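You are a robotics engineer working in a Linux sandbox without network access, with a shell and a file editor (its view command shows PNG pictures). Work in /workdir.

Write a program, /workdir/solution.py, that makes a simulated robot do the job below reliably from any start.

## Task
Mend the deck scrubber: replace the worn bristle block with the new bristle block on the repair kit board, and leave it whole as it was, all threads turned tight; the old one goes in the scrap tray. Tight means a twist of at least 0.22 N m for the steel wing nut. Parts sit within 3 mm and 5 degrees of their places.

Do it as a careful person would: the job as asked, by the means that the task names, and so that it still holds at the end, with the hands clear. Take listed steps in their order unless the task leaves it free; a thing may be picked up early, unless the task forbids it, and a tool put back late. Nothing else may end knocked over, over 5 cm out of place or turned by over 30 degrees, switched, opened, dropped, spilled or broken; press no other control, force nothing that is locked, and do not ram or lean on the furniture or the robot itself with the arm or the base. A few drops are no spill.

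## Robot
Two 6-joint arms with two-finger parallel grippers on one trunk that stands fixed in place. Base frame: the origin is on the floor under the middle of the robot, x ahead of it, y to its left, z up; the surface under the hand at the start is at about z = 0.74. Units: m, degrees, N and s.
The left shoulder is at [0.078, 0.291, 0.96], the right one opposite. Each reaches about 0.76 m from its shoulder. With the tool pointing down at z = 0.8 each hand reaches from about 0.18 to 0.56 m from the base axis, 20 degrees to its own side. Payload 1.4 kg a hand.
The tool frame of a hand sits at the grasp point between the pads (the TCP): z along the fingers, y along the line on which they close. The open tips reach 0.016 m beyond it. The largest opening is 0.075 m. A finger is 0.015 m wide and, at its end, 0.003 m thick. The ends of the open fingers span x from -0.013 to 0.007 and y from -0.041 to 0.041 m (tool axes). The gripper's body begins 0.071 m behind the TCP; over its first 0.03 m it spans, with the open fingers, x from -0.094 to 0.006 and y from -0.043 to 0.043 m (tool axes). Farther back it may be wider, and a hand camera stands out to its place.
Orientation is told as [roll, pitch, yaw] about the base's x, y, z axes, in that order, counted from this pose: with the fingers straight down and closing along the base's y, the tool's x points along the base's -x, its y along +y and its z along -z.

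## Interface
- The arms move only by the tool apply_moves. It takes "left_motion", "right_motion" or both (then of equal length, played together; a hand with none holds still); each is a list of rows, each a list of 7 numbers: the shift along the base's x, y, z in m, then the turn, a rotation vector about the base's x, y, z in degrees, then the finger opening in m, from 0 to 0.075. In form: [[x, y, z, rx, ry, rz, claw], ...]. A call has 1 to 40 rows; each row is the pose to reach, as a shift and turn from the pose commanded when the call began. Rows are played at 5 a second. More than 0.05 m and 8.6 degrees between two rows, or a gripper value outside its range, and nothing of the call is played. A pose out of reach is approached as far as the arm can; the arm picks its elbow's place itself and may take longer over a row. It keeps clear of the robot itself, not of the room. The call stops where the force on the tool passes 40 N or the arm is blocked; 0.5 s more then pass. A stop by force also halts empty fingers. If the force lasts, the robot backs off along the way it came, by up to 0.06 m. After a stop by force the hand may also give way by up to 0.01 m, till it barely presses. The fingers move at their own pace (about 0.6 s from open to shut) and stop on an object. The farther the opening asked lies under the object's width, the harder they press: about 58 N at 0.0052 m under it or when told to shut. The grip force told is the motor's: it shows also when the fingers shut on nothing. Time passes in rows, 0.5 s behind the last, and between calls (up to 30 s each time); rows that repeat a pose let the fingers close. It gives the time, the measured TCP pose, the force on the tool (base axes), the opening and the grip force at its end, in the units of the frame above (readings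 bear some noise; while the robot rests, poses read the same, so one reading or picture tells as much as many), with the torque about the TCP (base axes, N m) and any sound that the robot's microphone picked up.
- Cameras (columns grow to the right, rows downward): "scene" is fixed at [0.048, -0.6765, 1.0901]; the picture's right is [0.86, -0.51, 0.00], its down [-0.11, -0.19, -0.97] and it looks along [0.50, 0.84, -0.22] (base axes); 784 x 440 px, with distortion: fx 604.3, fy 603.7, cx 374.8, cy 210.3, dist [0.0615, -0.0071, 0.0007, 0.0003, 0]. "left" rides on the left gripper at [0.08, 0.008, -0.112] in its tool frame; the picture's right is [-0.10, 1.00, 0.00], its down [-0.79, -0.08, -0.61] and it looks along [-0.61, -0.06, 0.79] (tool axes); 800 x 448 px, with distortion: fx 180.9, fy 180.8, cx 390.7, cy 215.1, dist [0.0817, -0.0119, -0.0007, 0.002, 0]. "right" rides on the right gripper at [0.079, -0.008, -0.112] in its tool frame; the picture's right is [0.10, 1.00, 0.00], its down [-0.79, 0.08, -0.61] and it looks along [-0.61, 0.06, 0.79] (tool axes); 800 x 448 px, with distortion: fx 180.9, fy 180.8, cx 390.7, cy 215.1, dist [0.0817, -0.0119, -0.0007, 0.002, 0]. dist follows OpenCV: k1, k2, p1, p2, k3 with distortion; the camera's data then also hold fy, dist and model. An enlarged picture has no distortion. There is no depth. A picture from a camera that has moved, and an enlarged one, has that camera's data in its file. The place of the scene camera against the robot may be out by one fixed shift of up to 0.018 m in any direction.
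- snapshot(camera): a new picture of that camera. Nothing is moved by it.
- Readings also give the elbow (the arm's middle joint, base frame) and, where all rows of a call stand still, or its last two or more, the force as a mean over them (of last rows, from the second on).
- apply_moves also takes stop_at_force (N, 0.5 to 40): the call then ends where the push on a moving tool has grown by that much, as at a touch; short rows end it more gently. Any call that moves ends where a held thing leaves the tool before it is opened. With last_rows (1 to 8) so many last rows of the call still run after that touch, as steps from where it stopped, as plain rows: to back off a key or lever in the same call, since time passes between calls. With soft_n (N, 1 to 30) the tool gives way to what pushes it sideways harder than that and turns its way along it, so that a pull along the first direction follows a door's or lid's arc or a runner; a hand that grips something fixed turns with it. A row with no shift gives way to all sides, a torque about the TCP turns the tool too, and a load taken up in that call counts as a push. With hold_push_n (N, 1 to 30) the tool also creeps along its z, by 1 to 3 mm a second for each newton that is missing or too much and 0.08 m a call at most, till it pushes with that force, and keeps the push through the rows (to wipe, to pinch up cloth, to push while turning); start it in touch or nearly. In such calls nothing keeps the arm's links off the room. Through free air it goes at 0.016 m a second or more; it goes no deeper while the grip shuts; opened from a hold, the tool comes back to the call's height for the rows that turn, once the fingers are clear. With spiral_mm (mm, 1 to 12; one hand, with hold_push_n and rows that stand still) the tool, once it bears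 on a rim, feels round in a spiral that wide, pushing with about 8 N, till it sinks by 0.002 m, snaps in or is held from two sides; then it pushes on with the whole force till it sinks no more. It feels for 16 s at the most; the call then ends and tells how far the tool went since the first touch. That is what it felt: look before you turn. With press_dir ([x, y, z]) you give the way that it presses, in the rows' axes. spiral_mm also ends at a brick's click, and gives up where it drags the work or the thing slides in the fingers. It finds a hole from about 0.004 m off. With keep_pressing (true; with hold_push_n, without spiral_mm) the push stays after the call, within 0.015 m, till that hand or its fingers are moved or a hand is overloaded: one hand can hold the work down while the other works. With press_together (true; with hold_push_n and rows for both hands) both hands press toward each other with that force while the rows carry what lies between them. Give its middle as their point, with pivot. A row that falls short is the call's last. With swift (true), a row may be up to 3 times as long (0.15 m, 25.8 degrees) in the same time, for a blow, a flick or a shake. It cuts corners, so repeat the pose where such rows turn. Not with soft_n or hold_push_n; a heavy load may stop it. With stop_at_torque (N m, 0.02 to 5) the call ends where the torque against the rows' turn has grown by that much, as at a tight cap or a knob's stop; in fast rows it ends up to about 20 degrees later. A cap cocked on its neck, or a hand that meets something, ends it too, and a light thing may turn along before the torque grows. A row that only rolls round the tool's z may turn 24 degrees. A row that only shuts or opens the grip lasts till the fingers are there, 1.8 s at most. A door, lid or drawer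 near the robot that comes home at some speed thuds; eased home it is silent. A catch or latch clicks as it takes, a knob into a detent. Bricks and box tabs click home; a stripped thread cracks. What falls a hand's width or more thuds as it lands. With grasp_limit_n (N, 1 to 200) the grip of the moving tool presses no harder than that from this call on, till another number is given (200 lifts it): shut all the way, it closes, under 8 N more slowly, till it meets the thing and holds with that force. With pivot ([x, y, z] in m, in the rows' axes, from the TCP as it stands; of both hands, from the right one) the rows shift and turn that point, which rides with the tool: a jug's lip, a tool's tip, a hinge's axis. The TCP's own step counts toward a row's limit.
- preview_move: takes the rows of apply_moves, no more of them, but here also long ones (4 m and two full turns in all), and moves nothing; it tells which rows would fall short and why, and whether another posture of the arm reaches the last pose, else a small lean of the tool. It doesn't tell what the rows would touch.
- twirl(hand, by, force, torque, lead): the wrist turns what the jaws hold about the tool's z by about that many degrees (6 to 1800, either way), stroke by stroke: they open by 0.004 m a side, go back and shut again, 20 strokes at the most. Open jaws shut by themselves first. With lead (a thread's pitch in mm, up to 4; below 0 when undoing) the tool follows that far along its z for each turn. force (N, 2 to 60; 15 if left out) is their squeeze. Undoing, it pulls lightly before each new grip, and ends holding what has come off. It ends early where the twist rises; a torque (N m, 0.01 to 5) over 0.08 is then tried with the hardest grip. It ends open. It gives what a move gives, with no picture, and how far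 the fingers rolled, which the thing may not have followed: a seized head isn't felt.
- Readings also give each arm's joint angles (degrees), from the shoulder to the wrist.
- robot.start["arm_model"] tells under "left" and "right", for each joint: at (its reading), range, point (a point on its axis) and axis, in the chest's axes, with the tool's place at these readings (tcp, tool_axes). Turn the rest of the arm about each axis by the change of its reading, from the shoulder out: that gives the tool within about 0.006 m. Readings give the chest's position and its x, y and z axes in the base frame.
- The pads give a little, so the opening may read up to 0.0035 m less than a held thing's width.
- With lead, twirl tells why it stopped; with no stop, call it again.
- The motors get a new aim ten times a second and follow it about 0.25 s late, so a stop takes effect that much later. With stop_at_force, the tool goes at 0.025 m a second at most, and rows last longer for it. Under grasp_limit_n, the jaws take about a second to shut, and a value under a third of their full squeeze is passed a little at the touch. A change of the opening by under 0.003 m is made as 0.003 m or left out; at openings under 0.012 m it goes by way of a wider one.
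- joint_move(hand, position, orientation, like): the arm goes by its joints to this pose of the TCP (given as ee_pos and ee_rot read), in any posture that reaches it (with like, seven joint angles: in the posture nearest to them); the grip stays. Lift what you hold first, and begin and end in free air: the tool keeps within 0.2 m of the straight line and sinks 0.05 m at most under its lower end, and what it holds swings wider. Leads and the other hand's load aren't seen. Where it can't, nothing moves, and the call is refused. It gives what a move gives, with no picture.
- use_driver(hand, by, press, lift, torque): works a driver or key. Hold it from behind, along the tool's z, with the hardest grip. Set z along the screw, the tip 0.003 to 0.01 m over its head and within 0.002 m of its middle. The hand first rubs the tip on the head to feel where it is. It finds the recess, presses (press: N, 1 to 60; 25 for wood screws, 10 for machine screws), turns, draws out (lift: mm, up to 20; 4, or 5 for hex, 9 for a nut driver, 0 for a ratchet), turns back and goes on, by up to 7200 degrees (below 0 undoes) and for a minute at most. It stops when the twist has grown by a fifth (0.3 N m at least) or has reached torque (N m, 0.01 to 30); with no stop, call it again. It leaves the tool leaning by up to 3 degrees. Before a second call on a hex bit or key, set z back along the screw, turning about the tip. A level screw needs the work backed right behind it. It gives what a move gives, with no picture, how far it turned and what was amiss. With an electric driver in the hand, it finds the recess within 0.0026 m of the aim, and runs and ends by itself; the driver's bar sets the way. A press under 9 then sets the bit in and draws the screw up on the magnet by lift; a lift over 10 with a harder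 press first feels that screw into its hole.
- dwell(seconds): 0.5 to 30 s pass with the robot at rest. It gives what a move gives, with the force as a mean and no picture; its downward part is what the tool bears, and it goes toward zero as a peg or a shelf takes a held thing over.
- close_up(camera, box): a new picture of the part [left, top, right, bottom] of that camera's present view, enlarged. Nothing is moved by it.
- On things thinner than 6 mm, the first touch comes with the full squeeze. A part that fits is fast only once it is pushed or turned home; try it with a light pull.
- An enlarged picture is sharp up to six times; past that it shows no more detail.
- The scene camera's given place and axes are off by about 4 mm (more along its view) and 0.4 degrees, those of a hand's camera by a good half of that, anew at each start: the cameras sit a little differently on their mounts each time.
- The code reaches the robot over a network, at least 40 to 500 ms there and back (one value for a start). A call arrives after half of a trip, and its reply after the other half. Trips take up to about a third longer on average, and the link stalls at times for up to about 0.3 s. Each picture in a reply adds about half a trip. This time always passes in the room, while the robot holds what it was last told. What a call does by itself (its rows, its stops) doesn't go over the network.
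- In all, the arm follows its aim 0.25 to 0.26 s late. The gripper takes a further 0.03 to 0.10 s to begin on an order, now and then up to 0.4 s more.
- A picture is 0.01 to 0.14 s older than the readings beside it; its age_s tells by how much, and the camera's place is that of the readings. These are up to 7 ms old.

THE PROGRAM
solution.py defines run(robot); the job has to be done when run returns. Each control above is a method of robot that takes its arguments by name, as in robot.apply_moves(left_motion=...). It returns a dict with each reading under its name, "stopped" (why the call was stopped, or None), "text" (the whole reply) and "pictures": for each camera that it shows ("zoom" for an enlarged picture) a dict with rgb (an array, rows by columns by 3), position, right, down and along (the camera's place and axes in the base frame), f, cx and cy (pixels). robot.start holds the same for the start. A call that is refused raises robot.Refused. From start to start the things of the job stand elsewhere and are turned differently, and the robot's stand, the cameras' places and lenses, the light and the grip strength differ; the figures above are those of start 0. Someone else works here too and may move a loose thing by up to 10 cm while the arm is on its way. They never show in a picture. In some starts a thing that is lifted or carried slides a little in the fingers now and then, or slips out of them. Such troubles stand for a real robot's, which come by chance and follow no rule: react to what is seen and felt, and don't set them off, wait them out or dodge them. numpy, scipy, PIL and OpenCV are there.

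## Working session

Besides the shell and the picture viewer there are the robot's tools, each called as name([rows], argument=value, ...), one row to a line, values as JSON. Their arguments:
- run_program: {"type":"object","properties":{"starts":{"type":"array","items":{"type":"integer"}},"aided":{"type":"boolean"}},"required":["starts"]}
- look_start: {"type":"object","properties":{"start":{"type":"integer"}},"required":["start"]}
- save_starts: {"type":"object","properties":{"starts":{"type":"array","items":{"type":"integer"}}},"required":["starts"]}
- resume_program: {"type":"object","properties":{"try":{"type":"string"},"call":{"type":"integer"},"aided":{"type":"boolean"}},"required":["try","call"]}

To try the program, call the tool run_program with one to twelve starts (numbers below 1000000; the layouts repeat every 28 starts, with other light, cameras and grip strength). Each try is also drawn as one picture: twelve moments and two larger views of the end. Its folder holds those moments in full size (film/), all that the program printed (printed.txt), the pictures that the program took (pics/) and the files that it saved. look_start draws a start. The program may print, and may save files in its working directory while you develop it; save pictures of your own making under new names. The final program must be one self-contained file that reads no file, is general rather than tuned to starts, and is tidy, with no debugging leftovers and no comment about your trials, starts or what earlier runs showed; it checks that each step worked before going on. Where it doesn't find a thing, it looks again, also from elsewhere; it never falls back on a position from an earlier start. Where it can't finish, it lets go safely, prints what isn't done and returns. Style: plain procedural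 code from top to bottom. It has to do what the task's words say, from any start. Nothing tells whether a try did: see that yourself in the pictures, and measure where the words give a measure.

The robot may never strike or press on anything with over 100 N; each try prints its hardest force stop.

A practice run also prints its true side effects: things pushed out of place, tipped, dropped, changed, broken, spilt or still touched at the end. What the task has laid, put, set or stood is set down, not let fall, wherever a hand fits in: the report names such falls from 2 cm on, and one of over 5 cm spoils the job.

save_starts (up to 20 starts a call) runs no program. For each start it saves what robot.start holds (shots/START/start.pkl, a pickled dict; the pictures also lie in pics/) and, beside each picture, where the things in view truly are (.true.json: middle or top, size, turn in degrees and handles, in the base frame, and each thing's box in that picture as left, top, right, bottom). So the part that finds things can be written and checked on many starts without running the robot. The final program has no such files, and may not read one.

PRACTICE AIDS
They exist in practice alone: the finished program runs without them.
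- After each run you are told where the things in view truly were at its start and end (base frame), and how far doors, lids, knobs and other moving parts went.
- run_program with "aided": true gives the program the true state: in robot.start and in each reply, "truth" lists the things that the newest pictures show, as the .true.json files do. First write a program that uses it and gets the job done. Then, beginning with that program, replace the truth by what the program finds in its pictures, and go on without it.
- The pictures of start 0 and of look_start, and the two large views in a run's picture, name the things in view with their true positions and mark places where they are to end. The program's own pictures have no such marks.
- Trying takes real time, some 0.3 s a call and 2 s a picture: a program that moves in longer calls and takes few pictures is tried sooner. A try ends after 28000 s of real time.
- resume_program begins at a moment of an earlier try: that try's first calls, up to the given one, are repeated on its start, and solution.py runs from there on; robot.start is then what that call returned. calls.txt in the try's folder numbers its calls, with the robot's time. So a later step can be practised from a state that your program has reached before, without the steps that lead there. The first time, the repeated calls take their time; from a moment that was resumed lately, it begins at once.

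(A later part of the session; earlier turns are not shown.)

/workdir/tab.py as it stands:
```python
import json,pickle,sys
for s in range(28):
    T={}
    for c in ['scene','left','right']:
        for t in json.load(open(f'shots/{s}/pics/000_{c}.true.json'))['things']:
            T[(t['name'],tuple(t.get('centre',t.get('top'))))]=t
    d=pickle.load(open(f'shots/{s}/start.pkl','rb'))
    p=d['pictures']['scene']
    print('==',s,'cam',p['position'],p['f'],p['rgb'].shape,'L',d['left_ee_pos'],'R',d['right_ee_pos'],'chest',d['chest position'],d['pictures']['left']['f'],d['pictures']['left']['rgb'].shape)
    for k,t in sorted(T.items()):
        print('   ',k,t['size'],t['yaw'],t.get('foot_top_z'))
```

```bash
cd /workdir; sed -i "s/t\['size'\],t\['yaw'\]/t.get('size'),t.get('yaw')/" tab.py; python3 tab.py | grep -v "'scrap'," | cut -c1-170
```

```text
== 0 cam [ 0.048  -0.6765  1.0901] 604.3 (440, 784, 3) L [0.2983, 0.1498, 0.968] R [0.3096, -0.1246, 0.968] chest [0.0001, -0.0001, 0.96] 180.9 (448, 800, 3)
    ('bristle block', (0.51, -0.034, 0.787)) [0.043, 0.08, 0.053] -90.0 [0.761, 0.814]
    ('bristle block', (0.51, 0.078, 0.787)) [0.043, 0.08, 0.053] -90.0 [0.761, 0.814]
    ('bristle block', (0.51, 0.134, 0.787)) [0.043, 0.08, 0.053] -90.0 [0.761, 0.814]
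    ('bristle block', (0.542, -0.215, 0.775)) [0.043, 0.08, 0.053] 134.0 [0.749, 0.802]
    ('clamp bar', (0.476, 0.05, 0.772)) [0.244, 0.022, 0.011] -90.0 [0.766, 0.778]
    ('repair kit board', (0.49, 0.05, 0.747)) [0.62, 0.21, 0.015] -90.0 [0.74, 0.755]
    ('scrap tray', (0.505, 0.285, 0.763)) [0.12, 0.15, 0.028] -90.0 [0.749, 0.777]
    ('scrubber holder', (0.497, 0.05, 0.769)) [0.244, 0.115, 0.04] -90.0 [0.749, 0.789]
    ('steel wing nut', (0.476, 0.05, 0.788)) [0.04, 0.017, 0.021] -90.0 [0.777, 0.798]
    ('worn bristle block', (0.51, 0.022, 0.778)) [0.043, 0.08, 0.035] -90.0 [0.761, 0.796]
== 1 cam [0.6719 0.7352 1.2706] 503.1 (440, 784, 3) L [0.325, 0.2265, 0.9677] R [0.2788, -0.4357, 0.9979] chest [-0.0001, -0.0, 0.9599] 180.9 (448, 800, 3)
    ('blue work t-shirt', (0.457, -0.553, 0.784)) None None None
    ('bristle block', (0.437, -0.168, 0.775)) [0.043, 0.08, 0.053] 174.0 [0.749, 0.802]
    ('bristle block', (0.51, -0.034, 0.787)) [0.043, 0.08, 0.053] -90.0 [0.761, 0.814]
    ('bristle block', (0.51, 0.078, 0.787)) [0.043, 0.08, 0.053] -90.0 [0.761, 0.814]
    ('bristle block', (0.51, 0.134, 0.787)) [0.043, 0.08, 0.053] -90.0 [0.761, 0.814]
    ('clamp bar', (0.476, 0.05, 0.772)) [0.244, 0.022, 0.011] -90.0 [0.766, 0.778]
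    ('repair kit board', (0.49, 0.05, 0.747)) [0.62, 0.21, 0.015] -90.0 [0.74, 0.755]
    ('scrap tray', (0.505, 0.285, 0.763)) [0.12, 0.15, 0.028] -90.0 [0.749, 0.777]
    ('scrubber holder', (0.497, 0.05, 0.769)) [0.244, 0.115, 0.04] -90.0 [0.749, 0.789]
    ('steel wing nut', (0.476, 0.05, 0.788)) [0.04, 0.017, 0.021] -90.0 [0.777, 0.798]
    ('worn bristle block', (0.51, 0.022, 0.778)) [0.043, 0.08, 0.035] -90.0 [0.761, 0.796]
== 2 cam [-0.0439  0.7239  1.0414] 604.3 (440, 784, 3) L [0.3229, 0.2273, 0.9679] R [0.268, -0.0545, 0.9679] chest [-0.0001, -0.0, 0.9598] 180.9 (448, 800, 3)
    ('bristle block', (0.477, -0.16, 0.775)) [0.043, 0.08, 0.053] -46.0 [0.749, 0.802]
    ('bristle block', (0.51, -0.034, 0.787)) [0.043, 0.08, 0.053] -90.0 [0.761, 0.814]
    ('bristle block', (0.51, 0.078, 0.787)) [0.043, 0.08, 0.053] -90.0 [0.761, 0.814]
    ('bristle block', (0.51, 0.134, 0.787)) [0.043, 0.08, 0.053] -90.0 [0.761, 0.814]
    ('clamp bar', (0.476, 0.05, 0.772)) [0.244, 0.022, 0.011] -90.0 [0.766, 0.778]
    ('repair kit board', (0.49, 0.05, 0.747)) [0.62, 0.21, 0.015] -90.0 [0.74, 0.755]
    ('scrap tray', (0.505, 0.285, 0.763)) [0.12, 0.15, 0.028] -90.0 [0.749, 0.777]
    ('scrubber holder', (0.497, 0.05, 0.769)) [0.244, 0.115, 0.04] -90.0 [0.749, 0.789]
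    ('steel wing nut', (0.476, 0.05, 0.788)) [0.04, 0.017, 0.021] -90.0 [0.777, 0.798]
    ('worn bristle block', (0.51, 0.022, 0.778)) [0.043, 0.08, 0.035] -90.0 [0.761, 0.796]
== 3 cam [ 1.0534 -0.2893  1.2496] 567.0 (440, 784, 3) L [0.2899, 0.1649, 1.007] R [0.3223, -0.0864, 0.9681] chest [0.0002, 0.0, 0.96] 180.9 (448, 800, 3)
    ('bristle block', (0.407, 0.102, 0.787)) [0.043, 0.08, 0.053] -45.0 [0.761, 0.814]
    ('bristle block', (0.447, 0.062, 0.787)) [0.043, 0.08, 0.053] -45.0 [0.761, 0.814]
    ('bristle block', (0.526, -0.017, 0.787)) [0.043, 0.08, 0.053] -45.0 [0.761, 0.814]
    ('bristle block', (0.623, -0.164, 0.775)) [0.043, 0.08, 0.053] 2.0 [0.749, 0.802]
    ('clamp bar', (0.443, 0.018, 0.772)) [0.244, 0.022, 0.011] -45.0 [0.766, 0.778]
    ('repair kit board', (0.453, 0.028, 0.747)) [0.62, 0.21, 0.015] -45.0 [0.74, 0.755]
    ('scrap tray', (0.297, 0.205, 0.763)) [0.12, 0.15, 0.028] -45.0 [0.749, 0.777]
    ('scrubber holder', (0.458, 0.034, 0.769)) [0.244, 0.115, 0.04] -45.0 [0.749, 0.789]
    ('steel wing nut', (0.443, 0.018, 0.788)) [0.04, 0.017, 0.021] -45.0 [0.777, 0.798]
    ('worn bristle block', (0.486, 0.022, 0.778)) [0.043, 0.08, 0.035] -45.0 [0.761, 0.796]
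== 4 cam [ 0.8958 -0.4928  1.1603] 567.9 (440, 784, 3) L [0.2912, 0.1625, 1.0306] R [0.2649, -0.0729, 1.0006] chest [0.0, 0.0, 0.9599] 180.9 (448, 800, 3)
    ('bristle block', (0.407, 0.101, 0.787)) [0.043, 0.08, 0.053] -45.0 [0.761, 0.814]
    ('bristle block', (0.447, 0.062, 0.787)) [0.043, 0.08, 0.053] -45.0 [0.761, 0.814]
    ('bristle block', (0.526, -0.017, 0.787)) [0.043, 0.08, 0.053] -45.0 [0.761, 0.814]
    ('bristle block', (0.594, -0.132, 0.775)) [0.043, 0.08, 0.053] 170.0 [0.749, 0.802]
    ('clamp bar', (0.443, 0.018, 0.772)) [0.244, 0.022, 0.011] -45.0 [0.766, 0.778]
    ('repair kit board', (0.453, 0.028, 0.747)) [0.62, 0.21, 0.015] -45.0 [0.74, 0.755]
    ('scrap tray', (0.297, 0.205, 0.763)) [0.12, 0.15, 0.028] -45.0 [0.749, 0.777]
    ('scrubber holder', (0.458, 0.033, 0.769)) [0.244, 0.115, 0.04] -45.0 [0.749, 0.789]
    ('steel wing nut', (0.443, 0.018, 0.788)) [0.04, 0.017, 0.021] -45.0 [0.777, 0.798]
    ('worn bristle block', (0.486, 0.022, 0.778)) [0.043, 0.08, 0.035] -45.0 [0.761, 0.796]
== 5 cam [ 0.6161 -0.6673  1.1621] 596.6 (440, 784, 3) L [0.306, 0.1347, 0.9678] R [0.322, -0.0929, 0.9679] chest [0.0, -0.0, 0.9598] 180.9 (448, 800, 3)
    ('bristle block', (0.407, 0.101, 0.787)) [0.043, 0.08, 0.053] -45.0 [0.761, 0.814]
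    ('bristle block', (0.447, 0.062, 0.787)) [0.043, 0.08, 0.053] -45.0 [0.761, 0.814]
    ('bristle block', (0.526, -0.017, 0.787)) [0.043, 0.08, 0.053] -45.0 [0.761, 0.814]
    ('bristle block', (0.581, -0.135, 0.775)) [0.043, 0.08, 0.053] -85.0 [0.749, 0.802]
    ('clamp bar', (0.443, 0.018, 0.772)) [0.244, 0.022, 0.011] -45.0 [0.766, 0.778]
    ('repair kit board', (0.453, 0.028, 0.747)) [0.62, 0.21, 0.015] -45.0 [0.74, 0.755]
    ('scrap tray', (0.297, 0.205, 0.763)) [0.12, 0.15, 0.028] -45.0 [0.749, 0.777]
    ('scrubber holder', (0.458, 0.033, 0.769)) [0.244, 0.115, 0.04] -45.0 [0.749, 0.789]
    ('steel wing nut', (0.443, 0.018, 0.788)) [0.04, 0.017, 0.021] -45.0 [0.777, 0.798]
    ('worn bristle block', (0.486, 0.022, 0.778)) [0.043, 0.08, 0.035] -45.0 [0.761, 0.796]
== 6 cam [ 0.5059 -0.6999  1.1631] 604.3 (440, 784, 3) L [0.283, 0.1785, 1.026] R [0.3153, -0.1144, 0.9678] chest [0.0001, -0.0, 0.96] 180.9 (448, 800, 3)
    ('bristle block', (0.51, -0.034, 0.787)) [0.043, 0.08, 0.053] -90.0 [0.761, 0.814]
    ('bristle block', (0.51, 0.078, 0.787)) [0.043, 0.08, 0.053] -90.0 [0.761, 0.814]
    ('bristle block', (0.51, 0.134, 0.787)) [0.043, 0.08, 0.053] -90.0 [0.761, 0.814]
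    ('bristle block', (0.569, -0.179, 0.775)) [0.043, 0.08, 0.053] 136.0 [0.749, 0.802]
    ('clamp bar', (0.476, 0.05, 0.772)) [0.244, 0.022, 0.011] -90.0 [0.766, 0.778]
    ('repair kit board', (0.49, 0.05, 0.747)) [0.62, 0.21, 0.015] -90.0 [0.74, 0.755]
    ('scrap tray', (0.505, 0.285, 0.763)) [0.12, 0.15, 0.028] -90.0 [0.749, 0.777]
    ('scrubber holder', (0.497, 0.05, 0.769)) [0.244, 0.115, 0.04] -90.0 [0.749, 0.789]
    ('steel wing nut', (0.476, 0.05, 0.788)) [0.04, 0.017, 0.021] -90.0 [0.777, 0.798]
    ('worn bristle block', (0.51, 0.022, 0.778)) [0.043, 0.08, 0.035] -90.0 [0.761, 0.796]
== 7 cam [ 0.1992 -0.6419  1.1729] 604.3 (440, 784, 3) L [0.3322, 0.213, 0.9676] R [0.2684, -0.0556, 0.9678] chest [-0.0, -0.0001, 0.96] 180.9 (448, 800, 3)
    ('bristle block', (0.51, -0.034, 0.787)) [0.043, 0.08, 0.053] -90.0 [0.761, 0.814]
    ('bristle block', (0.51, 0.078, 0.787)) [0.043, 0.08, 0.053] -90.0 [0.761, 0.814]
    ('bristle block', (0.51, 0.134, 0.787)) [0.043, 0.08, 0.053] -90.0 [0.761, 0.814]
    ('bristle block', (0.554, -0.145, 0.775)) [0.043, 0.08, 0.053] 52.0 [0.749, 0.802]
    ('clamp bar', (0.476, 0.05, 0.772)) [0.244, 0.022, 0.011] -90.0 [0.766, 0.778]
    ('repair kit board', (0.49, 0.05, 0.747)) [0.62, 0.21, 0.015] -90.0 [0.74, 0.755]
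    ('scrap tray', (0.505, 0.285, 0.763)) [0.12, 0.15, 0.028] -90.0 [0.749, 0.777]
    ('scrubber holder', (0.497, 0.05, 0.769)) [0.244, 0.115, 0.04] -90.0 [0.749, 0.789]
    ('steel wing nut', (0.476, 0.05, 0.788)) [0.04, 0.017, 0.021] -90.0 [0.777, 0.798]
    ('worn bristle block', (0.51, 0.022, 0.778)) [0.043, 0.08, 0.035] -90.0 [0.761, 0.796]
== 8 cam [ 0.3438 -1.0032  1.2338] 604.3 (440, 784, 3) L [0.3028, 0.1404, 0.9926] R [0.3167, -0.1073, 0.9683] chest [0.0002, 0.0001, 0.9599] 180.9 (448, 800, 3)
    ('bristle block', (0.51, -0.034, 0.787)) [0.043, 0.08, 0.053] -90.0 [0.761, 0.814]
    ('bristle block', (0.51, 0.078, 0.787)) [0.043, 0.08, 0.053] -90.0 [0.761, 0.814]
    ('bristle block', (0.51, 0.134, 0.787)) [0.043, 0.08, 0.053] -90.0 [0.761, 0.814]
    ('bristle block', (0.551, -0.14, 0.775)) [0.043, 0.08, 0.053] -78.0 [0.749, 0.802]
    ('clamp bar', (0.476, 0.05, 0.772)) [0.244, 0.022, 0.011] -90.0 [0.766, 0.778]
    ('repair kit board', (0.49, 0.05, 0.747)) [0.62, 0.21, 0.015] -90.0 [0.74, 0.755]
    ('scrap tray', (0.505, 0.285, 0.763)) [0.12, 0.15, 0.028] -90.0 [0.749, 0.777]
    ('scrubber holder', (0.497, 0.05, 0.769)) [0.244, 0.115, 0.04] -90.0 [0.749, 0.789]
    ('steel wing nut', (0.476, 0.05, 0.788)) [0.04, 0.017, 0.021] -90.0 [0.777, 0.798]
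    ('worn bristle block', (0.51, 0.022, 0.778)) [0.043, 0.08, 0.035] -90.0 [0.761, 0.796]
== 9 cam [ 0.5076 -0.6668  1.2332] 604.3 (440, 784, 3) L [0.2999, 0.147, 0.9682] R [0.3078, -0.1277, 1.0041] chest [0.0001, 0.0001, 0.96] 180.9 (448, 800, 3)
    ('bristle block', (0.407, 0.101, 0.787)) [0.043, 0.08, 0.053] -45.0 [0.761, 0.814]
    ('bristle block', (0.447, 0.062, 0.787)) [0.043, 0.08, 0.053] -45.0 [0.761, 0.814]
    ('bristle block', (0.526, -0.017, 0.787)) [0.043, 0.08, 0.053] -45.0 [0.761, 0.814]
    ('bristle block', (0.571, -0.132, 0.775)) [0.043, 0.08, 0.053] -157.0 [0.749, 0.802]
    ('clamp bar', (0.443, 0.018, 0.772)) [0.244, 0.022, 0.011] -45.0 [0.766, 0.778]
    ('repair kit board', (0.453, 0.028, 0.747)) [0.62, 0.21, 0.015] -45.0 [0.74, 0.755]
    ('scrap tray', (0.297, 0.205, 0.763)) [0.12, 0.15, 0.028] -45.0 [0.749, 0.777]
    ('scrubber holder', (0.458, 0.033, 0.769)) [0.244, 0.115, 0.04] -45.0 [0.749, 0.789]
    ('steel wing nut', (0.443, 0.018, 0.788)) [0.04, 0.017, 0.021] -45.0 [0.777, 0.798]
    ('worn bristle block', (0.486, 0.022, 0.778)) [0.043, 0.08, 0.035] -45.0 [0.761, 0.796]
== 10 cam [0.3395 0.7973 1.226 ] 562.6 (440, 784, 3) L [0.2896, 0.1656, 1.0008] R [0.3209, -0.0929, 0.968] chest [0.0001, 0.0001, 0.96] 180.9 (448, 800, 3)
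    ('bristle block', (0.51, -0.034, 0.787)) [0.043, 0.08, 0.053] -90.0 [0.761, 0.814]
    ('bristle block', (0.51, 0.078, 0.787)) [0.043, 0.08, 0.053] -90.0 [0.761, 0.814]
    ('bristle block', (0.51, 0.134, 0.787)) [0.043, 0.08, 0.053] -90.0 [0.761, 0.814]
    ('bristle block', (0.567, -0.22, 0.775)) [0.043, 0.08, 0.053] 95.0 [0.749, 0.802]
    ('clamp bar', (0.476, 0.05, 0.772)) [0.244, 0.022, 0.011] -90.0 [0.766, 0.778]
    ('repair kit board', (0.49, 0.05, 0.747)) [0.62, 0.21, 0.015] -90.0 [0.74, 0.755]
    ('scrap tray', (0.505, 0.285, 0.763)) [0.12, 0.15, 0.028] -90.0 [0.749, 0.777]
    ('scrubber holder', (0.497, 0.05, 0.769)) [0.244, 0.115, 0.04] -90.0 [0.749, 0.789]
    ('steel wing nut', (0.476, 0.05, 0.788)) [0.04, 0.017, 0.021] -90.0 [0.777, 0.798]
    ('worn bristle block', (0.51, 0.022, 0.778)) [0.043, 0.08, 0.035] -90.0 [0.761, 0.796]
== 11 cam [ 0.2469 -0.7743  1.0544] 604.3 (440, 784, 3) L [0.3085, 0.1268, 1.0028] R [0.3147, -0.1107, 0.9683] chest [0.0001, -0.0001, 0.96] 180.9 (448, 800, 3)
    ('bristle block', (0.407, 0.102, 0.787)) [0.043, 0.08, 0.053] -45.0 [0.761, 0.814]
    ('bristle block', (0.447, 0.062, 0.787)) [0.043, 0.08, 0.053] -45.0 [0.761, 0.814]
    ('bristle block', (0.526, -0.017, 0.787)) [0.043, 0.08, 0.053] -45.0 [0.761, 0.814]
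    ('bristle block', (0.643, -0.168, 0.775)) [0.043, 0.08, 0.053] -67.0 [0.749, 0.802]
    ('clamp bar', (0.443, 0.018, 0.772)) [0.244, 0.022, 0.011] -45.0 [0.766, 0.778]
    ('repair kit board', (0.453, 0.028, 0.747)) [0.62, 0.21, 0.015] -45.0 [0.74, 0.755]
    ('scrap tray', (0.297, 0.205, 0.763)) [0.12, 0.15, 0.028] -45.0 [0.749, 0.777]
    ('scrubber holder', (0.458, 0.034, 0.769)) [0.244, 0.115, 0.04] -45.0 [0.749, 0.789]
    ('steel wing nut', (0.443, 0.018, 0.788)) [0.04, 0.017, 0.021] -45.0 [0.777, 0.798]
    ('worn bristle block', (0.486, 0.022, 0.778)) [0.043, 0.08, 0.035] -45.0 [0.761, 0.796]
== 12 cam [0.0489 0.7746 1.0499] 604.3 (440, 784, 3) L [0.3065, 0.136, 0.9676] R [0.3118, -0.1194, 0.9968] chest [0.0002, 0.0002, 0.9601] 180.9 (448, 800, 3)
    ('bristle block', (0.51, -0.034, 0.787)) [0.043, 0.08, 0.053] -90.0 [0.761, 0.814]
    ('bristle block', (0.51, 0.078, 0.787)) [0.043, 0.08, 0.053] -90.0 [0.761, 0.814]
    ('bristle block', (0.51, 0.134, 0.787)) [0.043, 0.08, 0.053] -90.0 [0.761, 0.814]
    ('bristle block', (0.518, -0.201, 0.775)) [0.043, 0.08, 0.053] 115.0 [0.749, 0.802]
    ('clamp bar', (0.476, 0.05, 0.772)) [0.244, 0.022, 0.011] -90.0 [0.766, 0.778]
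    ('repair kit board', (0.49, 0.05, 0.747)) [0.62, 0.21, 0.015] -90.0 [0.74, 0.755]
    ('scrap tray', (0.505, 0.285, 0.763)) [0.12, 0.15, 0.028] -90.0 [0.749, 0.777]
    ('scrubber holder', (0.497, 0.05, 0.769)) [0.244, 0.115, 0.04] -90.0 [0.749, 0.789]
    ('steel wing nut', (0.476, 0.05, 0.788)) [0.04, 0.017, 0.021] -90.0 [0.777, 0.798]
    ('worn bristle block', (0.51, 0.022, 0.778)) [0.043, 0.08, 0.035] -90.0 [0.761, 0.796]
== 13 cam [ 0.1826 -0.6353  1.228 ] 604.3 (440, 784, 3) L [0.2896, 0.1666, 1.0058] R [0.2676, -0.0595, 0.9678] chest [-0.0001, -0.0001, 0.9599] 180.9 (448, 800, 3)
    ('bristle block', (0.51, -0.034, 0.787)) [0.043, 0.08, 0.053] -90.0 [0.761, 0.814]
    ('bristle block', (0.51, 0.078, 0.787)) [0.043, 0.08, 0.053] -90.0 [0.761, 0.814]
    ('bristle block', (0.51, 0.134, 0.787)) [0.043, 0.08, 0.053] -90.0 [0.761, 0.814]
    ('bristle block', (0.586, -0.182, 0.775)) [0.043, 0.08, 0.053] 124.0 [0.749, 0.802]
    ('clamp bar', (0.476, 0.05, 0.772)) [0.244, 0.022, 0.011] -90.0 [0.766, 0.778]
    ('repair kit board', (0.49, 0.05, 0.747)) [0.62, 0.21, 0.015] -90.0 [0.74, 0.755]
    ('scrap tray', (0.505, 0.285, 0.763)) [0.12, 0.15, 0.028] -90.0 [0.749, 0.777]
    ('scrubber holder', (0.497, 0.05, 0.769)) [0.244, 0.115, 0.04] -90.0 [0.749, 0.789]
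    ('steel wing nut', (0.476, 0.05, 0.788)) [0.04, 0.017, 0.021] -90.0 [0.777, 0.798]
    ('worn bristle block', (0.51, 0.022, 0.778)) [0.043, 0.08, 0.035] -90.0 [0.761, 0.796]
== 14 cam [-0.1901  0.9921  1.2581] 604.3 (440, 784, 3) L [0.2908, 0.1658, 0.9877] R [0.3129, -0.1183, 0.9679] chest [-0.0, 0.0001, 0.9601] 180.9 (448, 800, 3)
    ('bristle block', (0.51, -0.034, 0.787)) [0.043, 0.08, 0.053] -90.0 [0.761, 0.814]
    ('bristle block', (0.51, 0.078, 0.787)) [0.043, 0.08, 0.053] -90.0 [0.761, 0.814]
    ('bristle block', (0.51, 0.134, 0.787)) [0.043, 0.08, 0.053] -90.0 [0.761, 0.814]
    ('bristle block', (0.559, -0.199, 0.775)) [0.043, 0.08, 0.053] 172.0 [0.749, 0.802]
    ('clamp bar', (0.476, 0.05, 0.772)) [0.244, 0.022, 0.011] -90.0 [0.766, 0.778]
    ('repair kit board', (0.49, 0.05, 0.747)) [0.62, 0.21, 0.015] -90.0 [0.74, 0.755]
    ('scrap tray', (0.505, 0.285, 0.763)) [0.12, 0.15, 0.028] -90.0 [0.749, 0.777]
    ('scrubber holder', (0.497, 0.05, 0.769)) [0.244, 0.115, 0.04] -90.0 [0.749, 0.789]
    ('steel wing nut', (0.476, 0.05, 0.788)) [0.04, 0.017, 0.021] -90.0 [0.777, 0.798]
    ('worn bristle block', (0.51, 0.022, 0.778)) [0.043, 0.08, 0.035] -90.0 [0.761, 0.796]
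== 15 cam [ 0.0732 -0.6407  1.0793] 604.3 (440, 784, 3) L [0.3411, 0.2017, 0.9677] R [0.3128, -0.117, 0.9679] chest [0.0001, 0.0, 0.9601] 180.9 (448, 800, 3)
    ('bristle block', (0.51, -0.034, 0.787)) [0.043, 0.08, 0.053] -90.0 [0.761, 0.814]
    ('bristle block', (0.51, 0.078, 0.787)) [0.043, 0.08, 0.053] -90.0 [0.761, 0.814]
    ('bristle block', (0.51, 0.134, 0.787)) [0.043, 0.08, 0.053] -90.0 [0.761, 0.814]
    ('bristle block', (0.589, -0.181, 0.775)) [0.043, 0.08, 0.053] 32.0 [0.749, 0.802]
    ('clamp bar', (0.476, 0.05, 0.772)) [0.244, 0.022, 0.011] -90.0 [0.766, 0.778]
    ('repair kit board', (0.49, 0.05, 0.747)) [0.62, 0.21, 0.015] -90.0 [0.74, 0.755]
    ('scrap tray', (0.505, 0.285, 0.763)) [0.12, 0.15, 0.028] -90.0 [0.749, 0.777]
    ('scrubber holder', (0.497, 0.05, 0.769)) [0.244, 0.115, 0.04] -90.0 [0.749, 0.789]
    ('steel wing nut', (0.476, 0.05, 0.788)) [0.04, 0.017, 0.021] -90.0 [0.777, 0.798]
    ('worn bristle block', (0.51, 0.022, 0.778)) [0.043, 0.08, 0.035] -90.0 [0.761, 0.796]
== 16 cam [-0.1105  0.6453  1.0588] 604.3 (440, 784, 3) L [0.3471, 0.1923, 0.9677] R [0.2533, -0.101, 1.0143] chest [-0.0001, 0.0, 0.96] 180.9 (448, 800, 3)
    ('bristle block', (0.51, -0.034, 0.787)) [0.043, 0.08, 0.053] -90.0 [0.761, 0.814]
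    ('bristle block', (0.51, 0.078, 0.787)) [0.043, 0.08, 0.053] -90.0 [0.761, 0.814]
    ('bristle block', (0.51, 0.134, 0.787)) [0.043, 0.08, 0.053] -90.0 [0.761, 0.814]
    ('bristle block', (0.566, -0.185, 0.775)) [0.043, 0.08, 0.053] 51.0 [0.749, 0.802]
    ('clamp bar', (0.476, 0.05, 0.772)) [0.244, 0.022, 0.011] -90.0 [0.766, 0.778]
    ('repair kit board', (0.49, 0.05, 0.747)) [0.62, 0.21, 0.015] -90.0 [0.74, 0.755]
    ('scrap tray', (0.505, 0.285, 0.763)) [0.12, 0.15, 0.028] -90.0 [0.749, 0.777]
    ('scrubber holder', (0.497, 0.05, 0.769)) [0.244, 0.115, 0.04] -90.0 [0.749, 0.789]
    ('steel wing nut', (0.476, 0.05, 0.788)) [0.04, 0.017, 0.021] -90.0 [0.777, 0.798]
    ('worn bristle block', (0.51, 0.022, 0.778)) [0.043, 0.08, 0.035] -90.0 [0.761, 0.796]
== 17 cam [ 0.5187 -0.7206  1.1085] 604.3 (440, 784, 3) L [0.3082, 0.1284, 0.968] R [0.3181, -0.1023, 0.9681] chest [0.0, -0.0, 0.9601] 180.9 (448, 800, 3)
    ('bristle block', (0.407, 0.102, 0.787)) [0.043, 0.08, 0.053] -45.0 [0.761, 0.814]
    ('bristle block', (0.447, 0.062, 0.787)) [0.043, 0.08, 0.053] -45.0 [0.761, 0.814]
    ('bristle block', (0.526, -0.017, 0.787)) [0.043, 0.08, 0.053] -45.0 [0.761, 0.814]
    ('bristle block', (0.589, -0.146, 0.775)) [0.043, 0.08, 0.053] -10.0 [0.749, 0.802]
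    ('clamp bar', (0.443, 0.018, 0.772)) [0.244, 0.022, 0.011] -45.0 [0.766, 0.778]
    ('repair kit board', (0.453, 0.028, 0.747)) [0.62, 0.21, 0.015] -45.0 [0.74, 0.755]
    ('scrap tray', (0.297, 0.205, 0.763)) [0.12, 0.15, 0.028] -45.0 [0.749, 0.777]
    ('scrubber holder', (0.458, 0.034, 0.769)) [0.244, 0.115, 0.04] -45.0 [0.749, 0.789]
    ('steel wing nut', (0.443, 0.018, 0.788)) [0.04, 0.017, 0.021] -45.0 [0.777, 0.798]
    ('worn bristle block', (0.486, 0.022, 0.778)) [0.043, 0.08, 0.035] -45.0 [0.761, 0.796]
== 18 cam [-0.0136  1.1198  1.1339] 604.3 (440, 784, 3) L [0.3036, 0.1357, 0.9686] R [0.2555, -0.0945, 1.0064] chest [0.0001, -0.0, 0.9599] 180.9 (448, 800, 3)
    ('bristle block', (0.495, -0.198, 0.775)) [0.043, 0.08, 0.053] 78.0 [0.749, 0.802]
    ('bristle block', (0.51, -0.034, 0.787)) [0.043, 0.08, 0.053] -90.0 [0.761, 0.814]
    ('bristle block', (0.51, 0.078, 0.787)) [0.043, 0.08, 0.053] -90.0 [0.761, 0.814]
    ('bristle block', (0.51, 0.134, 0.787)) [0.043, 0.08, 0.053] -90.0 [0.761, 0.814]
    ('clamp bar', (0.476, 0.05, 0.772)) [0.244, 0.022, 0.011] -90.0 [0.766, 0.778]
    ('repair kit board', (0.49, 0.05, 0.747)) [0.62, 0.21, 0.015] -90.0 [0.74, 0.755]
    ('scrap tray', (0.505, 0.285, 0.763)) [0.12, 0.15, 0.028] -90.0 [0.749, 0.777]
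    ('scrubber holder', (0.497, 0.05, 0.769)) [0.244, 0.115, 0.04] -90.0 [0.749, 0.789]
    ('steel wing nut', (0.476, 0.05, 0.788)) [0.04, 0.017, 0.021] -90.0 [0.777, 0.798]
    ('worn bristle block', (0.51, 0.022, 0.778)) [0.043, 0.08, 0.035] -90.0 [0.761, 0.796]
== 19 cam [0.7254 0.7214 1.2502] 507.9 (440, 784, 3) L [0.3718, 0.2097, 0.9678] R [0.2769, -0.4363, 1.0031] chest [0.0001, -0.0, 0.96] 180.9 (448, 800, 3)
    ('blue work t-shirt', (0.457, -0.553, 0.784)) None None None
    ('bristle block', (0.51, -0.034, 0.787)) [0.043, 0.08, 0.053] -90.0 [0.761, 0.814]
    ('bristle block', (0.51, 0.078, 0.787)) [0.043, 0.08, 0.053] -90.0 [0.761, 0.814]
    ('bristle block', (0.51, 0.134, 0.787)) [0.043, 0.08, 0.053] -90.0 [0.761, 0.814]
    ('bristle block', (0.587, -0.182, 0.775)) [0.043, 0.08, 0.053] 62.0 [0.749, 0.802]
    ('clamp bar', (0.476, 0.05, 0.772)) [0.244, 0.022, 0.011] -90.0 [0.766, 0.778]
    ('repair kit board', (0.49, 0.05, 0.747)) [0.62, 0.21, 0.015] -90.0 [0.74, 0.755]
    ('scrap tray', (0.505, 0.285, 0.763)) [0.12, 0.15, 0.028] -90.0 [0.749, 0.777]
    ('scrubber holder', (0.497, 0.05, 0.769)) [0.244, 0.115, 0.04] -90.0 [0.749, 0.789]
    ('steel wing nut', (0.476, 0.05, 0.788)) [0.04, 0.017, 0.021] -90.0 [0.777, 0.798]
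    ('worn bristle block', (0.51, 0.022, 0.778)) [0.043, 0.08, 0.035] -90.0 [0.761, 0.796]
== 20 cam [ 0.054  -0.6514  1.1008] 604.3 (440, 784, 3) L [0.3406, 0.1997, 0.9677] R [0.2591, -0.086, 1.018] chest [-0.0, 0.0001, 0.9599] 180.9 (448, 800, 3)
    ('bristle block', (0.407, 0.101, 0.787)) [0.043, 0.08, 0.053] -45.0 [0.761, 0.814]
    ('bristle block', (0.447, 0.062, 0.787)) [0.043, 0.08, 0.053] -45.0 [0.761, 0.814]
    ('bristle block', (0.526, -0.017, 0.787)) [0.043, 0.08, 0.053] -45.0 [0.761, 0.814]
    ('bristle block', (0.551, -0.124, 0.775)) [0.043, 0.08, 0.053] -136.0 [0.749, 0.802]
    ('clamp bar', (0.443, 0.018, 0.772)) [0.244, 0.022, 0.011] -45.0 [0.766, 0.778]
    ('repair kit board', (0.453, 0.028, 0.747)) [0.62, 0.21, 0.015] -45.0 [0.74, 0.755]
    ('scrap tray', (0.297, 0.205, 0.763)) [0.12, 0.15, 0.028] -45.0 [0.749, 0.777]
    ('scrubber holder', (0.458, 0.033, 0.769)) [0.244, 0.115, 0.04] -45.0 [0.749, 0.789]
    ('steel wing nut', (0.443, 0.018, 0.788)) [0.04, 0.017, 0.021] -45.0 [0.777, 0.798]
    ('worn bristle block', (0.486, 0.022, 0.778)) [0.043, 0.08, 0.035] -45.0 [0.761, 0.796]
== 21 cam [0.5296 0.8253 1.1202] 536.5 (440, 784, 3) L [0.3283, 0.2226, 0.9675] R [0.3094, -0.1257, 0.968] chest [0.0001, 0.0, 0.9599] 180.9 (448, 800, 3)
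    ('bristle block', (0.51, -0.034, 0.787)) [0.043, 0.08, 0.053] -90.0 [0.761, 0.814]
    ('bristle block', (0.51, 0.078, 0.787)) [0.043, 0.08, 0.053] -90.0 [0.761, 0.814]
    ('bristle block', (0.51, 0.134, 0.787)) [0.043, 0.08, 0.053] -90.0 [0.761, 0.814]
    ('bristle block', (0.562, -0.224, 0.775)) [0.043, 0.08, 0.053] 55.0 [0.749, 0.802]
    ('clamp bar', (0.476, 0.05, 0.772)) [0.244, 0.022, 0.011] -90.0 [0.766, 0.778]
    ('repair kit board', (0.49, 0.05, 0.747)) [0.62, 0.21, 0.015] -90.0 [0.74, 0.755]
    ('scrap tray', (0.505, 0.285, 0.763)) [0.12, 0.15, 0.028] -90.0 [0.749, 0.777]
    ('scrubber holder', (0.497, 0.05, 0.769)) [0.244, 0.115, 0.04] -90.0 [0.749, 0.789]
    ('steel wing nut', (0.476, 0.05, 0.788)) [0.04, 0.017, 0.021] -90.0 [0.777, 0.798]
    ('worn bristle block', (0.51, 0.022, 0.778)) [0.043, 0.08, 0.035] -90.0 [0.761, 0.796]
== 22 cam [0.0776 0.7966 1.0867] 604.3 (440, 784, 3) L [0.2981, 0.148, 1.0083] R [0.3222, -0.0928, 0.968] chest [-0.0, -0.0001, 0.9599] 180.9 (448, 800, 3)
    ('bristle block', (0.449, -0.2, 0.775)) [0.043, 0.08, 0.053] 124.0 [0.749, 0.802]
    ('bristle block', (0.51, -0.034, 0.787)) [0.043, 0.08, 0.053] -90.0 [0.761, 0.814]
    ('bristle block', (0.51, 0.078, 0.787)) [0.043, 0.08, 0.053] -90.0 [0.761, 0.814]
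    ('bristle block', (0.51, 0.134, 0.787)) [0.043, 0.08, 0.053] -90.0 [0.761, 0.814]
    ('clamp bar', (0.476, 0.05, 0.772)) [0.244, 0.022, 0.011] -90.0 [0.766, 0.778]
    ('repair kit board', (0.49, 0.05, 0.747)) [0.62, 0.21, 0.015] -90.0 [0.74, 0.755]
    ('scrap tray', (0.505, 0.285, 0.763)) [0.12, 0.15, 0.028] -90.0 [0.749, 0.777]
    ('scrubber holder', (0.497, 0.05, 0.769)) [0.244, 0.115, 0.04] -90.0 [0.749, 0.789]
    ('steel wing nut', (0.476, 0.05, 0.788)) [0.04, 0.017, 0.021] -90.0 [0.777, 0.798]
    ('worn bristle block', (0.51, 0.022, 0.778)) [0.043, 0.08, 0.035] -90.0 [0.761, 0.796]
== 23 cam [ 0.2888 -0.9049  1.1574] 604.3 (440, 784, 3) L [0.3464, 0.1923, 0.9675] R [0.2785, -0.4349, 1.0114] chest [0.0001, 0.0001, 0.96] 180.9 (448, 800, 3)
    ('blue work t-shirt', (0.457, -0.553, 0.784)) None None None
    ('bristle block', (0.51, -0.034, 0.787)) [0.043, 0.08, 0.053] -90.0 [0.761, 0.814]
    ('bristle block', (0.51, 0.078, 0.787)) [0.043, 0.08, 0.053] -90.0 [0.761, 0.814]
    ('bristle block', (0.51, 0.134, 0.787)) [0.043, 0.08, 0.053] -90.0 [0.761, 0.814]
    ('bristle block', (0.553, -0.152, 0.775)) [0.043, 0.08, 0.053] -175.0 [0.749, 0.802]
    ('clamp bar', (0.476, 0.05, 0.772)) [0.244, 0.022, 0.011] -90.0 [0.766, 0.778]
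    ('repair kit board', (0.49, 0.05, 0.747)) [0.62, 0.21, 0.015] -90.0 [0.74, 0.755]
    ('scrap tray', (0.505, 0.285, 0.763)) [0.12, 0.15, 0.028] -90.0 [0.749, 0.777]
    ('scrubber holder', (0.497, 0.05, 0.769)) [0.244, 0.115, 0.04] -90.0 [0.749, 0.789]
    ('steel wing nut', (0.476, 0.05, 0.788)) [0.04, 0.017, 0.021] -90.0 [0.777, 0.798]
    ('worn bristle block', (0.51, 0.022, 0.778)) [0.043, 0.08, 0.035] -90.0 [0.761, 0.796]
== 24 cam [ 1.1928 -0.6036  1.4027] 604.3 (440, 784, 3) L [0.333, 0.2124, 0.993] R [0.274, -0.4392, 1.0136] chest [0.0001, 0.0001, 0.9601] 180.9 (448, 800, 3)
    ('bristle block', (0.407, 0.101, 0.787)) [0.043, 0.08, 0.053] -45.0 [0.761, 0.814]
    ('bristle block', (0.447, 0.062, 0.787)) [0.043, 0.08, 0.053] -45.0 [0.761, 0.814]
    ('bristle block', (0.526, -0.017, 0.787)) [0.043, 0.08, 0.053] -45.0 [0.761, 0.814]
    ('bristle block', (0.56, -0.122, 0.775)) [0.043, 0.08, 0.053] -150.0 [0.749, 0.802]
    ('clamp bar', (0.443, 0.018, 0.772)) [0.244, 0.022, 0.011] -45.0 [0.766, 0.778]
    ('repair kit board', (0.453, 0.028, 0.747)) [0.62, 0.21, 0.015] -45.0 [0.74, 0.755]
    ('scrap tray', (0.297, 0.205, 0.763)) [0.12, 0.15, 0.028] -45.0 [0.749, 0.777]
    ('scrubber holder', (0.458, 0.033, 0.769)) [0.244, 0.115, 0.04] -45.0 [0.749, 0.789]
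    ('steel wing nut', (0.443, 0.018, 0.788)) [0.04, 0.017, 0.021] -45.0 [0.777, 0.798]
    ('worn bristle block', (0.486, 0.022, 0.778)) [0.043, 0.08, 0.035] -45.0 [0.761, 0.796]
== 25 cam [ 0.1037 -0.9896  1.2892] 604.3 (440, 784, 3) L [0.3366, 0.2083, 0.9678] R [0.2602, -0.086, 1.0091] chest [0.0, 0.0001, 0.9599] 180.9 (448, 800, 3)
    ('bristle block', (0.51, -0.034, 0.787)) [0.043, 0.08, 0.053] -90.0 [0.761, 0.814]
    ('bristle block', (0.51, 0.078, 0.787)) [0.043, 0.08, 0.053] -90.0 [0.761, 0.814]
    ('bristle block', (0.51, 0.134, 0.787)) [0.043, 0.08, 0.053] -90.0 [0.761, 0.814]
    ('bristle block', (0.549, -0.188, 0.775)) [0.043, 0.08, 0.053] 74.0 [0.749, 0.802]
    ('clamp bar', (0.476, 0.05, 0.772)) [0.244, 0.022, 0.011] -90.0 [0.766, 0.778]
    ('repair kit board', (0.49, 0.05, 0.747)) [0.62, 0.21, 0.015] -90.0 [0.74, 0.755]
    ('scrap tray', (0.505, 0.285, 0.763)) [0.12, 0.15, 0.028] -90.0 [0.749, 0.777]
    ('scrubber holder', (0.497, 0.05, 0.769)) [0.244, 0.115, 0.04] -90.0 [0.749, 0.789]
    ('steel wing nut', (0.476, 0.05, 0.788)) [0.04, 0.017, 0.021] -90.0 [0.777, 0.798]
    ('worn bristle block', (0.51, 0.022, 0.778)) [0.043, 0.08, 0.035] -90.0 [0.761, 0.796]
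== 26 cam [0.7655 0.7094 1.2405] 511.1 (440, 784, 3) L [0.3386, 0.2042, 0.9679] R [0.3187, -0.0987, 0.9679] chest [-0.0, -0.0001, 0.96] 180.9 (448, 800, 3)
    ('bristle block', (0.51, -0.034, 0.787)) [0.043, 0.08, 0.053] -90.0 [0.761, 0.814]
    ('bristle block', (0.51, 0.078, 0.787)) [0.043, 0.08, 0.053] -90.0 [0.761, 0.814]
    ('bristle block', (0.51, 0.134, 0.787)) [0.043, 0.08, 0.053] -90.0 [0.761, 0.814]
    ('bristle block', (0.527, -0.216, 0.775)) [0.043, 0.08, 0.053] -38.0 [0.749, 0.802]
    ('clamp bar', (0.476, 0.05, 0.772)) [0.244, 0.022, 0.011] -90.0 [0.766, 0.778]
    ('repair kit board', (0.49, 0.05, 0.747)) [0.62, 0.21, 0.015] -90.0 [0.74, 0.755]
    ('scrap tray', (0.505, 0.285, 0.763)) [0.12, 0.15, 0.028] -90.0 [0.749, 0.777]
    ('scrubber holder', (0.497, 0.05, 0.769)) [0.244, 0.115, 0.04] -90.0 [0.749, 0.789]
    ('steel wing nut', (0.476, 0.05, 0.788)) [0.04, 0.017, 0.021] -90.0 [0.777, 0.798]
    ('worn bristle block', (0.51, 0.022, 0.778)) [0.043, 0.08, 0.035] -90.0 [0.761, 0.796]
== 27 cam [ 0.4275 -0.9008  1.1544] 604.3 (440, 784, 3) L [0.3309, 0.215, 0.9681] R [0.2793, -0.4316, 0.9656] chest [-0.0001, -0.0001, 0.9601] 180.9 (448, 800, 3)
    ('blue work t-shirt', (0.457, -0.553, 0.784)) None None None
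    ('bristle block', (0.51, -0.034, 0.787)) [0.043, 0.08, 0.053] -90.0 [0.761, 0.814]
    ('bristle block', (0.51, 0.078, 0.787)) [0.043, 0.08, 0.053] -90.0 [0.761, 0.814]
    ('bristle block', (0.51, 0.134, 0.787)) [0.043, 0.08, 0.053] -90.0 [0.761, 0.814]
    ('bristle block', (0.565, -0.121, 0.775)) [0.043, 0.08, 0.053] 102.0 [0.749, 0.802]
    ('clamp bar', (0.476, 0.05, 0.772)) [0.244, 0.022, 0.011] -90.0 [0.766, 0.778]
    ('repair kit board', (0.49, 0.05, 0.747)) [0.62, 0.21, 0.015] -90.0 [0.74, 0.755]
    ('scrap tray', (0.505, 0.285, 0.763)) [0.12, 0.15, 0.028] -90.0 [0.749, 0.777]
    ('scrubber holder', (0.497, 0.05, 0.769)) [0.244, 0.115, 0.04] -90.0 [0.749, 0.789]
    ('steel wing nut', (0.476, 0.05, 0.788)) [0.04, 0.017, 0.021] -90.0 [0.777, 0.798]
    ('worn bristle block', (0.51, 0.022, 0.778)) [0.043, 0.08, 0.035] -90.0 [0.761, 0.796]
```

```bash
cd /workdir; cat > solution.py <<'E'
import numpy as np, pickle
from PIL import Image
from scipy.spatial.transform import Rotation as Rot

def proj(p, X):
    d = np.asarray(X) - p['position']
    return p['cx'] + p['f']*(d@p['right'])/(d@p['along']), p['cy'] + p['f']*(d@p['down'])/(d@p['along'])

def run(robot):
    p = robot.start['pictures']['scene']
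    for t in robot.start['truth']['things'] if isinstance(robot.start['truth'], dict) else robot.start['truth']:
        print(t)
    for X, w in [([0.49,0.05,0.78],80),([0.476,0.05,0.785],30),([0.49,-0.04,0.775],40),([0.542,-0.215,0.775],50)]:
        u, v = proj(p, X)
        r = robot.close_up(camera='scene', box=[int(u-w*1.5), int(v-w), int(u+w*1.5), int(v+w)])
        print(r['text'])
        print({k:(v if k!='rgb' else v.shape) for k,v in r['pictures']['zoom'].items()})
    r = robot.apply_moves(left_motion=[[0.15*i/8,-0.1*i/8,-0.09*i/8,0,0,0,0.075] for i in range(1,9)], right_motion=[[0,-0.2*i/8,0,0,0,0,0.075] for i in range(1,9)])
    print(r['text']); print(r.keys()); print(r['pictures'].keys())
    r = robot.close_up(camera='left', box=[250,100,550,300])
    print(r['text'])
    print({k:(v if k!='rgb' else v.shape) for k,v in r['pictures']['zoom'].items()})
    r = robot.close_up(camera='left', box=[330,160,460,260])
    print({k:(v if k!='rgb' else v.shape) for k,v in r['pictures']['zoom'].items()})
    print(r.get('truth'))
E
```

```text
(no output)
```

run_program(starts=[0], aided=true)

```text
start 0: the program ran to its end; ended at 5 s after 7 calls; force stops 0; side effects: none; picture: runs/004_start0/film.png
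truly, at the start (base frame, m): bristle block middle [0.51, 0.134, 0.787], turned -90.0 degrees; bristle block middle [0.51, 0.078, 0.787], turned -90.0 degrees; bristle block middle [0.542, -0.215, 0.775], turned 134.0 degrees; bristle block middle [0.51, -0.034, 0.787], turned -90.0 degrees; clamp bar middle [0.476, 0.05, 0.772], turned -90.0 degrees; steel wing nut middle [0.476, 0.05, 0.788], turned -90.0 degrees; worn bristle block middle [0.51, 0.022, 0.778], turned -90.0 degrees; scrap top [0.505, 0.285, 0.753], turned -90.0 degrees; scrubber holder middle [0.497, 0.05, 0.769], turned -90.0 degrees; repair kit board middle [0.49, 0.05, 0.747], turned -90.0 degrees; scrap tray middle [0.505, 0.285, 0.763], turned -90.0 degrees
truly, at the end (base frame, m): bristle block middle [0.51, 0.134, 0.787], turned -90.0 degrees; bristle block middle [0.51, 0.078, 0.787], turned -90.0 degrees; bristle block middle [0.542, -0.215, 0.775], turned 134.0 degrees; bristle block middle [0.51, -0.034, 0.787], turned -90.0 degrees; clamp bar middle [0.476, 0.05, 0.772], turned -90.0 degrees; steel wing nut middle [0.476, 0.05, 0.788], turned -90.0 degrees; worn bristle block middle [0.51, 0.022, 0.778], turned -90.0 degrees; scrap top [0.505, 0.285, 0.753], turned -90.0 degrees; scrubber holder middle [0.497, 0.05, 0.769], turned -90.0 degrees; repair kit board middle [0.49, 0.05, 0.747], turned -90.0 degrees; scrap tray middle [0.505, 0.285, 0.763], turned -90.0 degrees; blue work t-shirt middle [0.457, -0.553, 0.784], its own corners (two of the hem, then the upper outer ends) [[0.466, -0.647, 0.743], [0.439, -0.543, 0.742], [0.586, -0.634, 0.752], [0.398, -0.622, 0.741]], the middle of its top edge [0.49, -0.443, 0.745], 12% lying open
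tion', 'chest axes', 'truth', 'pictures'])
dict_keys([])
2.29 times; it has an f, cx and cy of its own
{'position': array([0.3687, 0.0591, 0.9904]), 'right': array([ 0.1059,  0.9943, -0.0088]), 'down': array([ 0.7852, -0.0782,  0.6143]), 'along': array([ 0.6101, -0.0721, -0.789 ]), 'f': 415.0, 'cx': 382.4, 'cy': 256.1, 'age_s': 0.036, 'rgb': (448, 800, 3)}
{'position': array([0.3687, 0.0591, 0.9904]), 'right': array([ 0.1059,  0.9943, -0.0088]), 'down': array([ 0.7851, -0.0782,  0.6144]), 'along': array([ 0.6101, -0.0721, -0.789 ]), 'f': 815.6, 'cx': 381.7, 'cy': 246.4, 'age_s': 0.049, 'rgb': (448, 800, 3)}
[{'name': 'bristle block', 'centre': [0.51, 0.134, 0.787], 'size': [0.043, 0.08, 0.053], 'yaw': -90.0, 'tilt': 0, 'foot_top_z': [0.761, 0.814]}, {'name': 'bristle block', 'centre': [0.51, 0.078, 0.787], 'size': [0.043, 0.08, 0.053], 'yaw': -90.0, 'tilt': 0, 'foot_top_z': [0.761, 0.814]}, {'name': 'bristle block', 'centre': [0.542, -0.215, 0.775], 'size': [0.043, 0.08, 0.053], 'yaw': 134.0, 'tilt': 0, 'foot_top_z': [0.749, 0.802]}, {'name': 'bristle block', 'centre': [0.51, -0.034, 0.787], 'size': [0.043, 0.08, 0.053], 'yaw': -90.0, 'tilt': 0, 'foot_top_z': [0.761, 0.814]}, {'name': 'clamp bar', 'centre': [0.476, 0.05, 0.772], 'size': [0.244, 0.022, 0.011], 'yaw': -90.0, 'tilt': 0, 'foot_top_z': [0.766, 0.778]}, {'name': 'steel wing nut', 'centre': [0.476, 0.05, 0.788], 'size': [0.04, 0.017, 0.021], 'yaw': -90.0, 'tilt': 0, 'foot_top_z': [0.777, 0.798]}, {'name': 'worn bristle block', 'centre': [0.51, 0.022, 0.778], 'size': [0.043, 0.08, 0.035], 'yaw': -90.0, 'tilt': 0, 'foot_top_z': [0.761, 0.796]}, {'name': 'scrap', 'top': [0.505, 0.285, 0.753], 'size': [0.114, 0.144], 'yaw': -90.0}, {'name': 'scrubber holder', 'centre': [0.497, 0.05, 0.769], 'size': [0.244, 0.115, 0.04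], 'yaw': -90.0, 'tilt': 0, 'foot_top_z': [0.749, 0.789]}, {'name': 'repair kit board', 'centre': [0.49, 0.05, 0.747], 'size': [0.62, 0.21, 0.015], 'yaw': -90.0, 'tilt': 0, 'foot_top_z': [0.74, 0.755]}, {'name': 'scrap tray', 'centre': [0.505, 0.285, 0.763], 'size': [0.12, 0.15, 0.028], 'yaw': -90.0, 'tilt': 0, 'foot_top_z': [0.749, 0.777]}, {'name': 'blue work t-shirt', 'centre': [0.457, -0.553, 0.784], 'corners': [[0.558, -0.469, 0.742], [0.382, -0.49, 0.801], [0.386, -0.644, 0.743], [0.605, -0.618, 0.747]], 'top_z': 0.884, 'own_corners': [[0.466, -0.647, 0.743], [0.439, -0.543, 0.742], [0.586, -0.634, 0.752], [0.398, -0.622, 0.741]], 'lies_open': 0.12, 'neck': [0.49, -0.443, 0.745]}]
```

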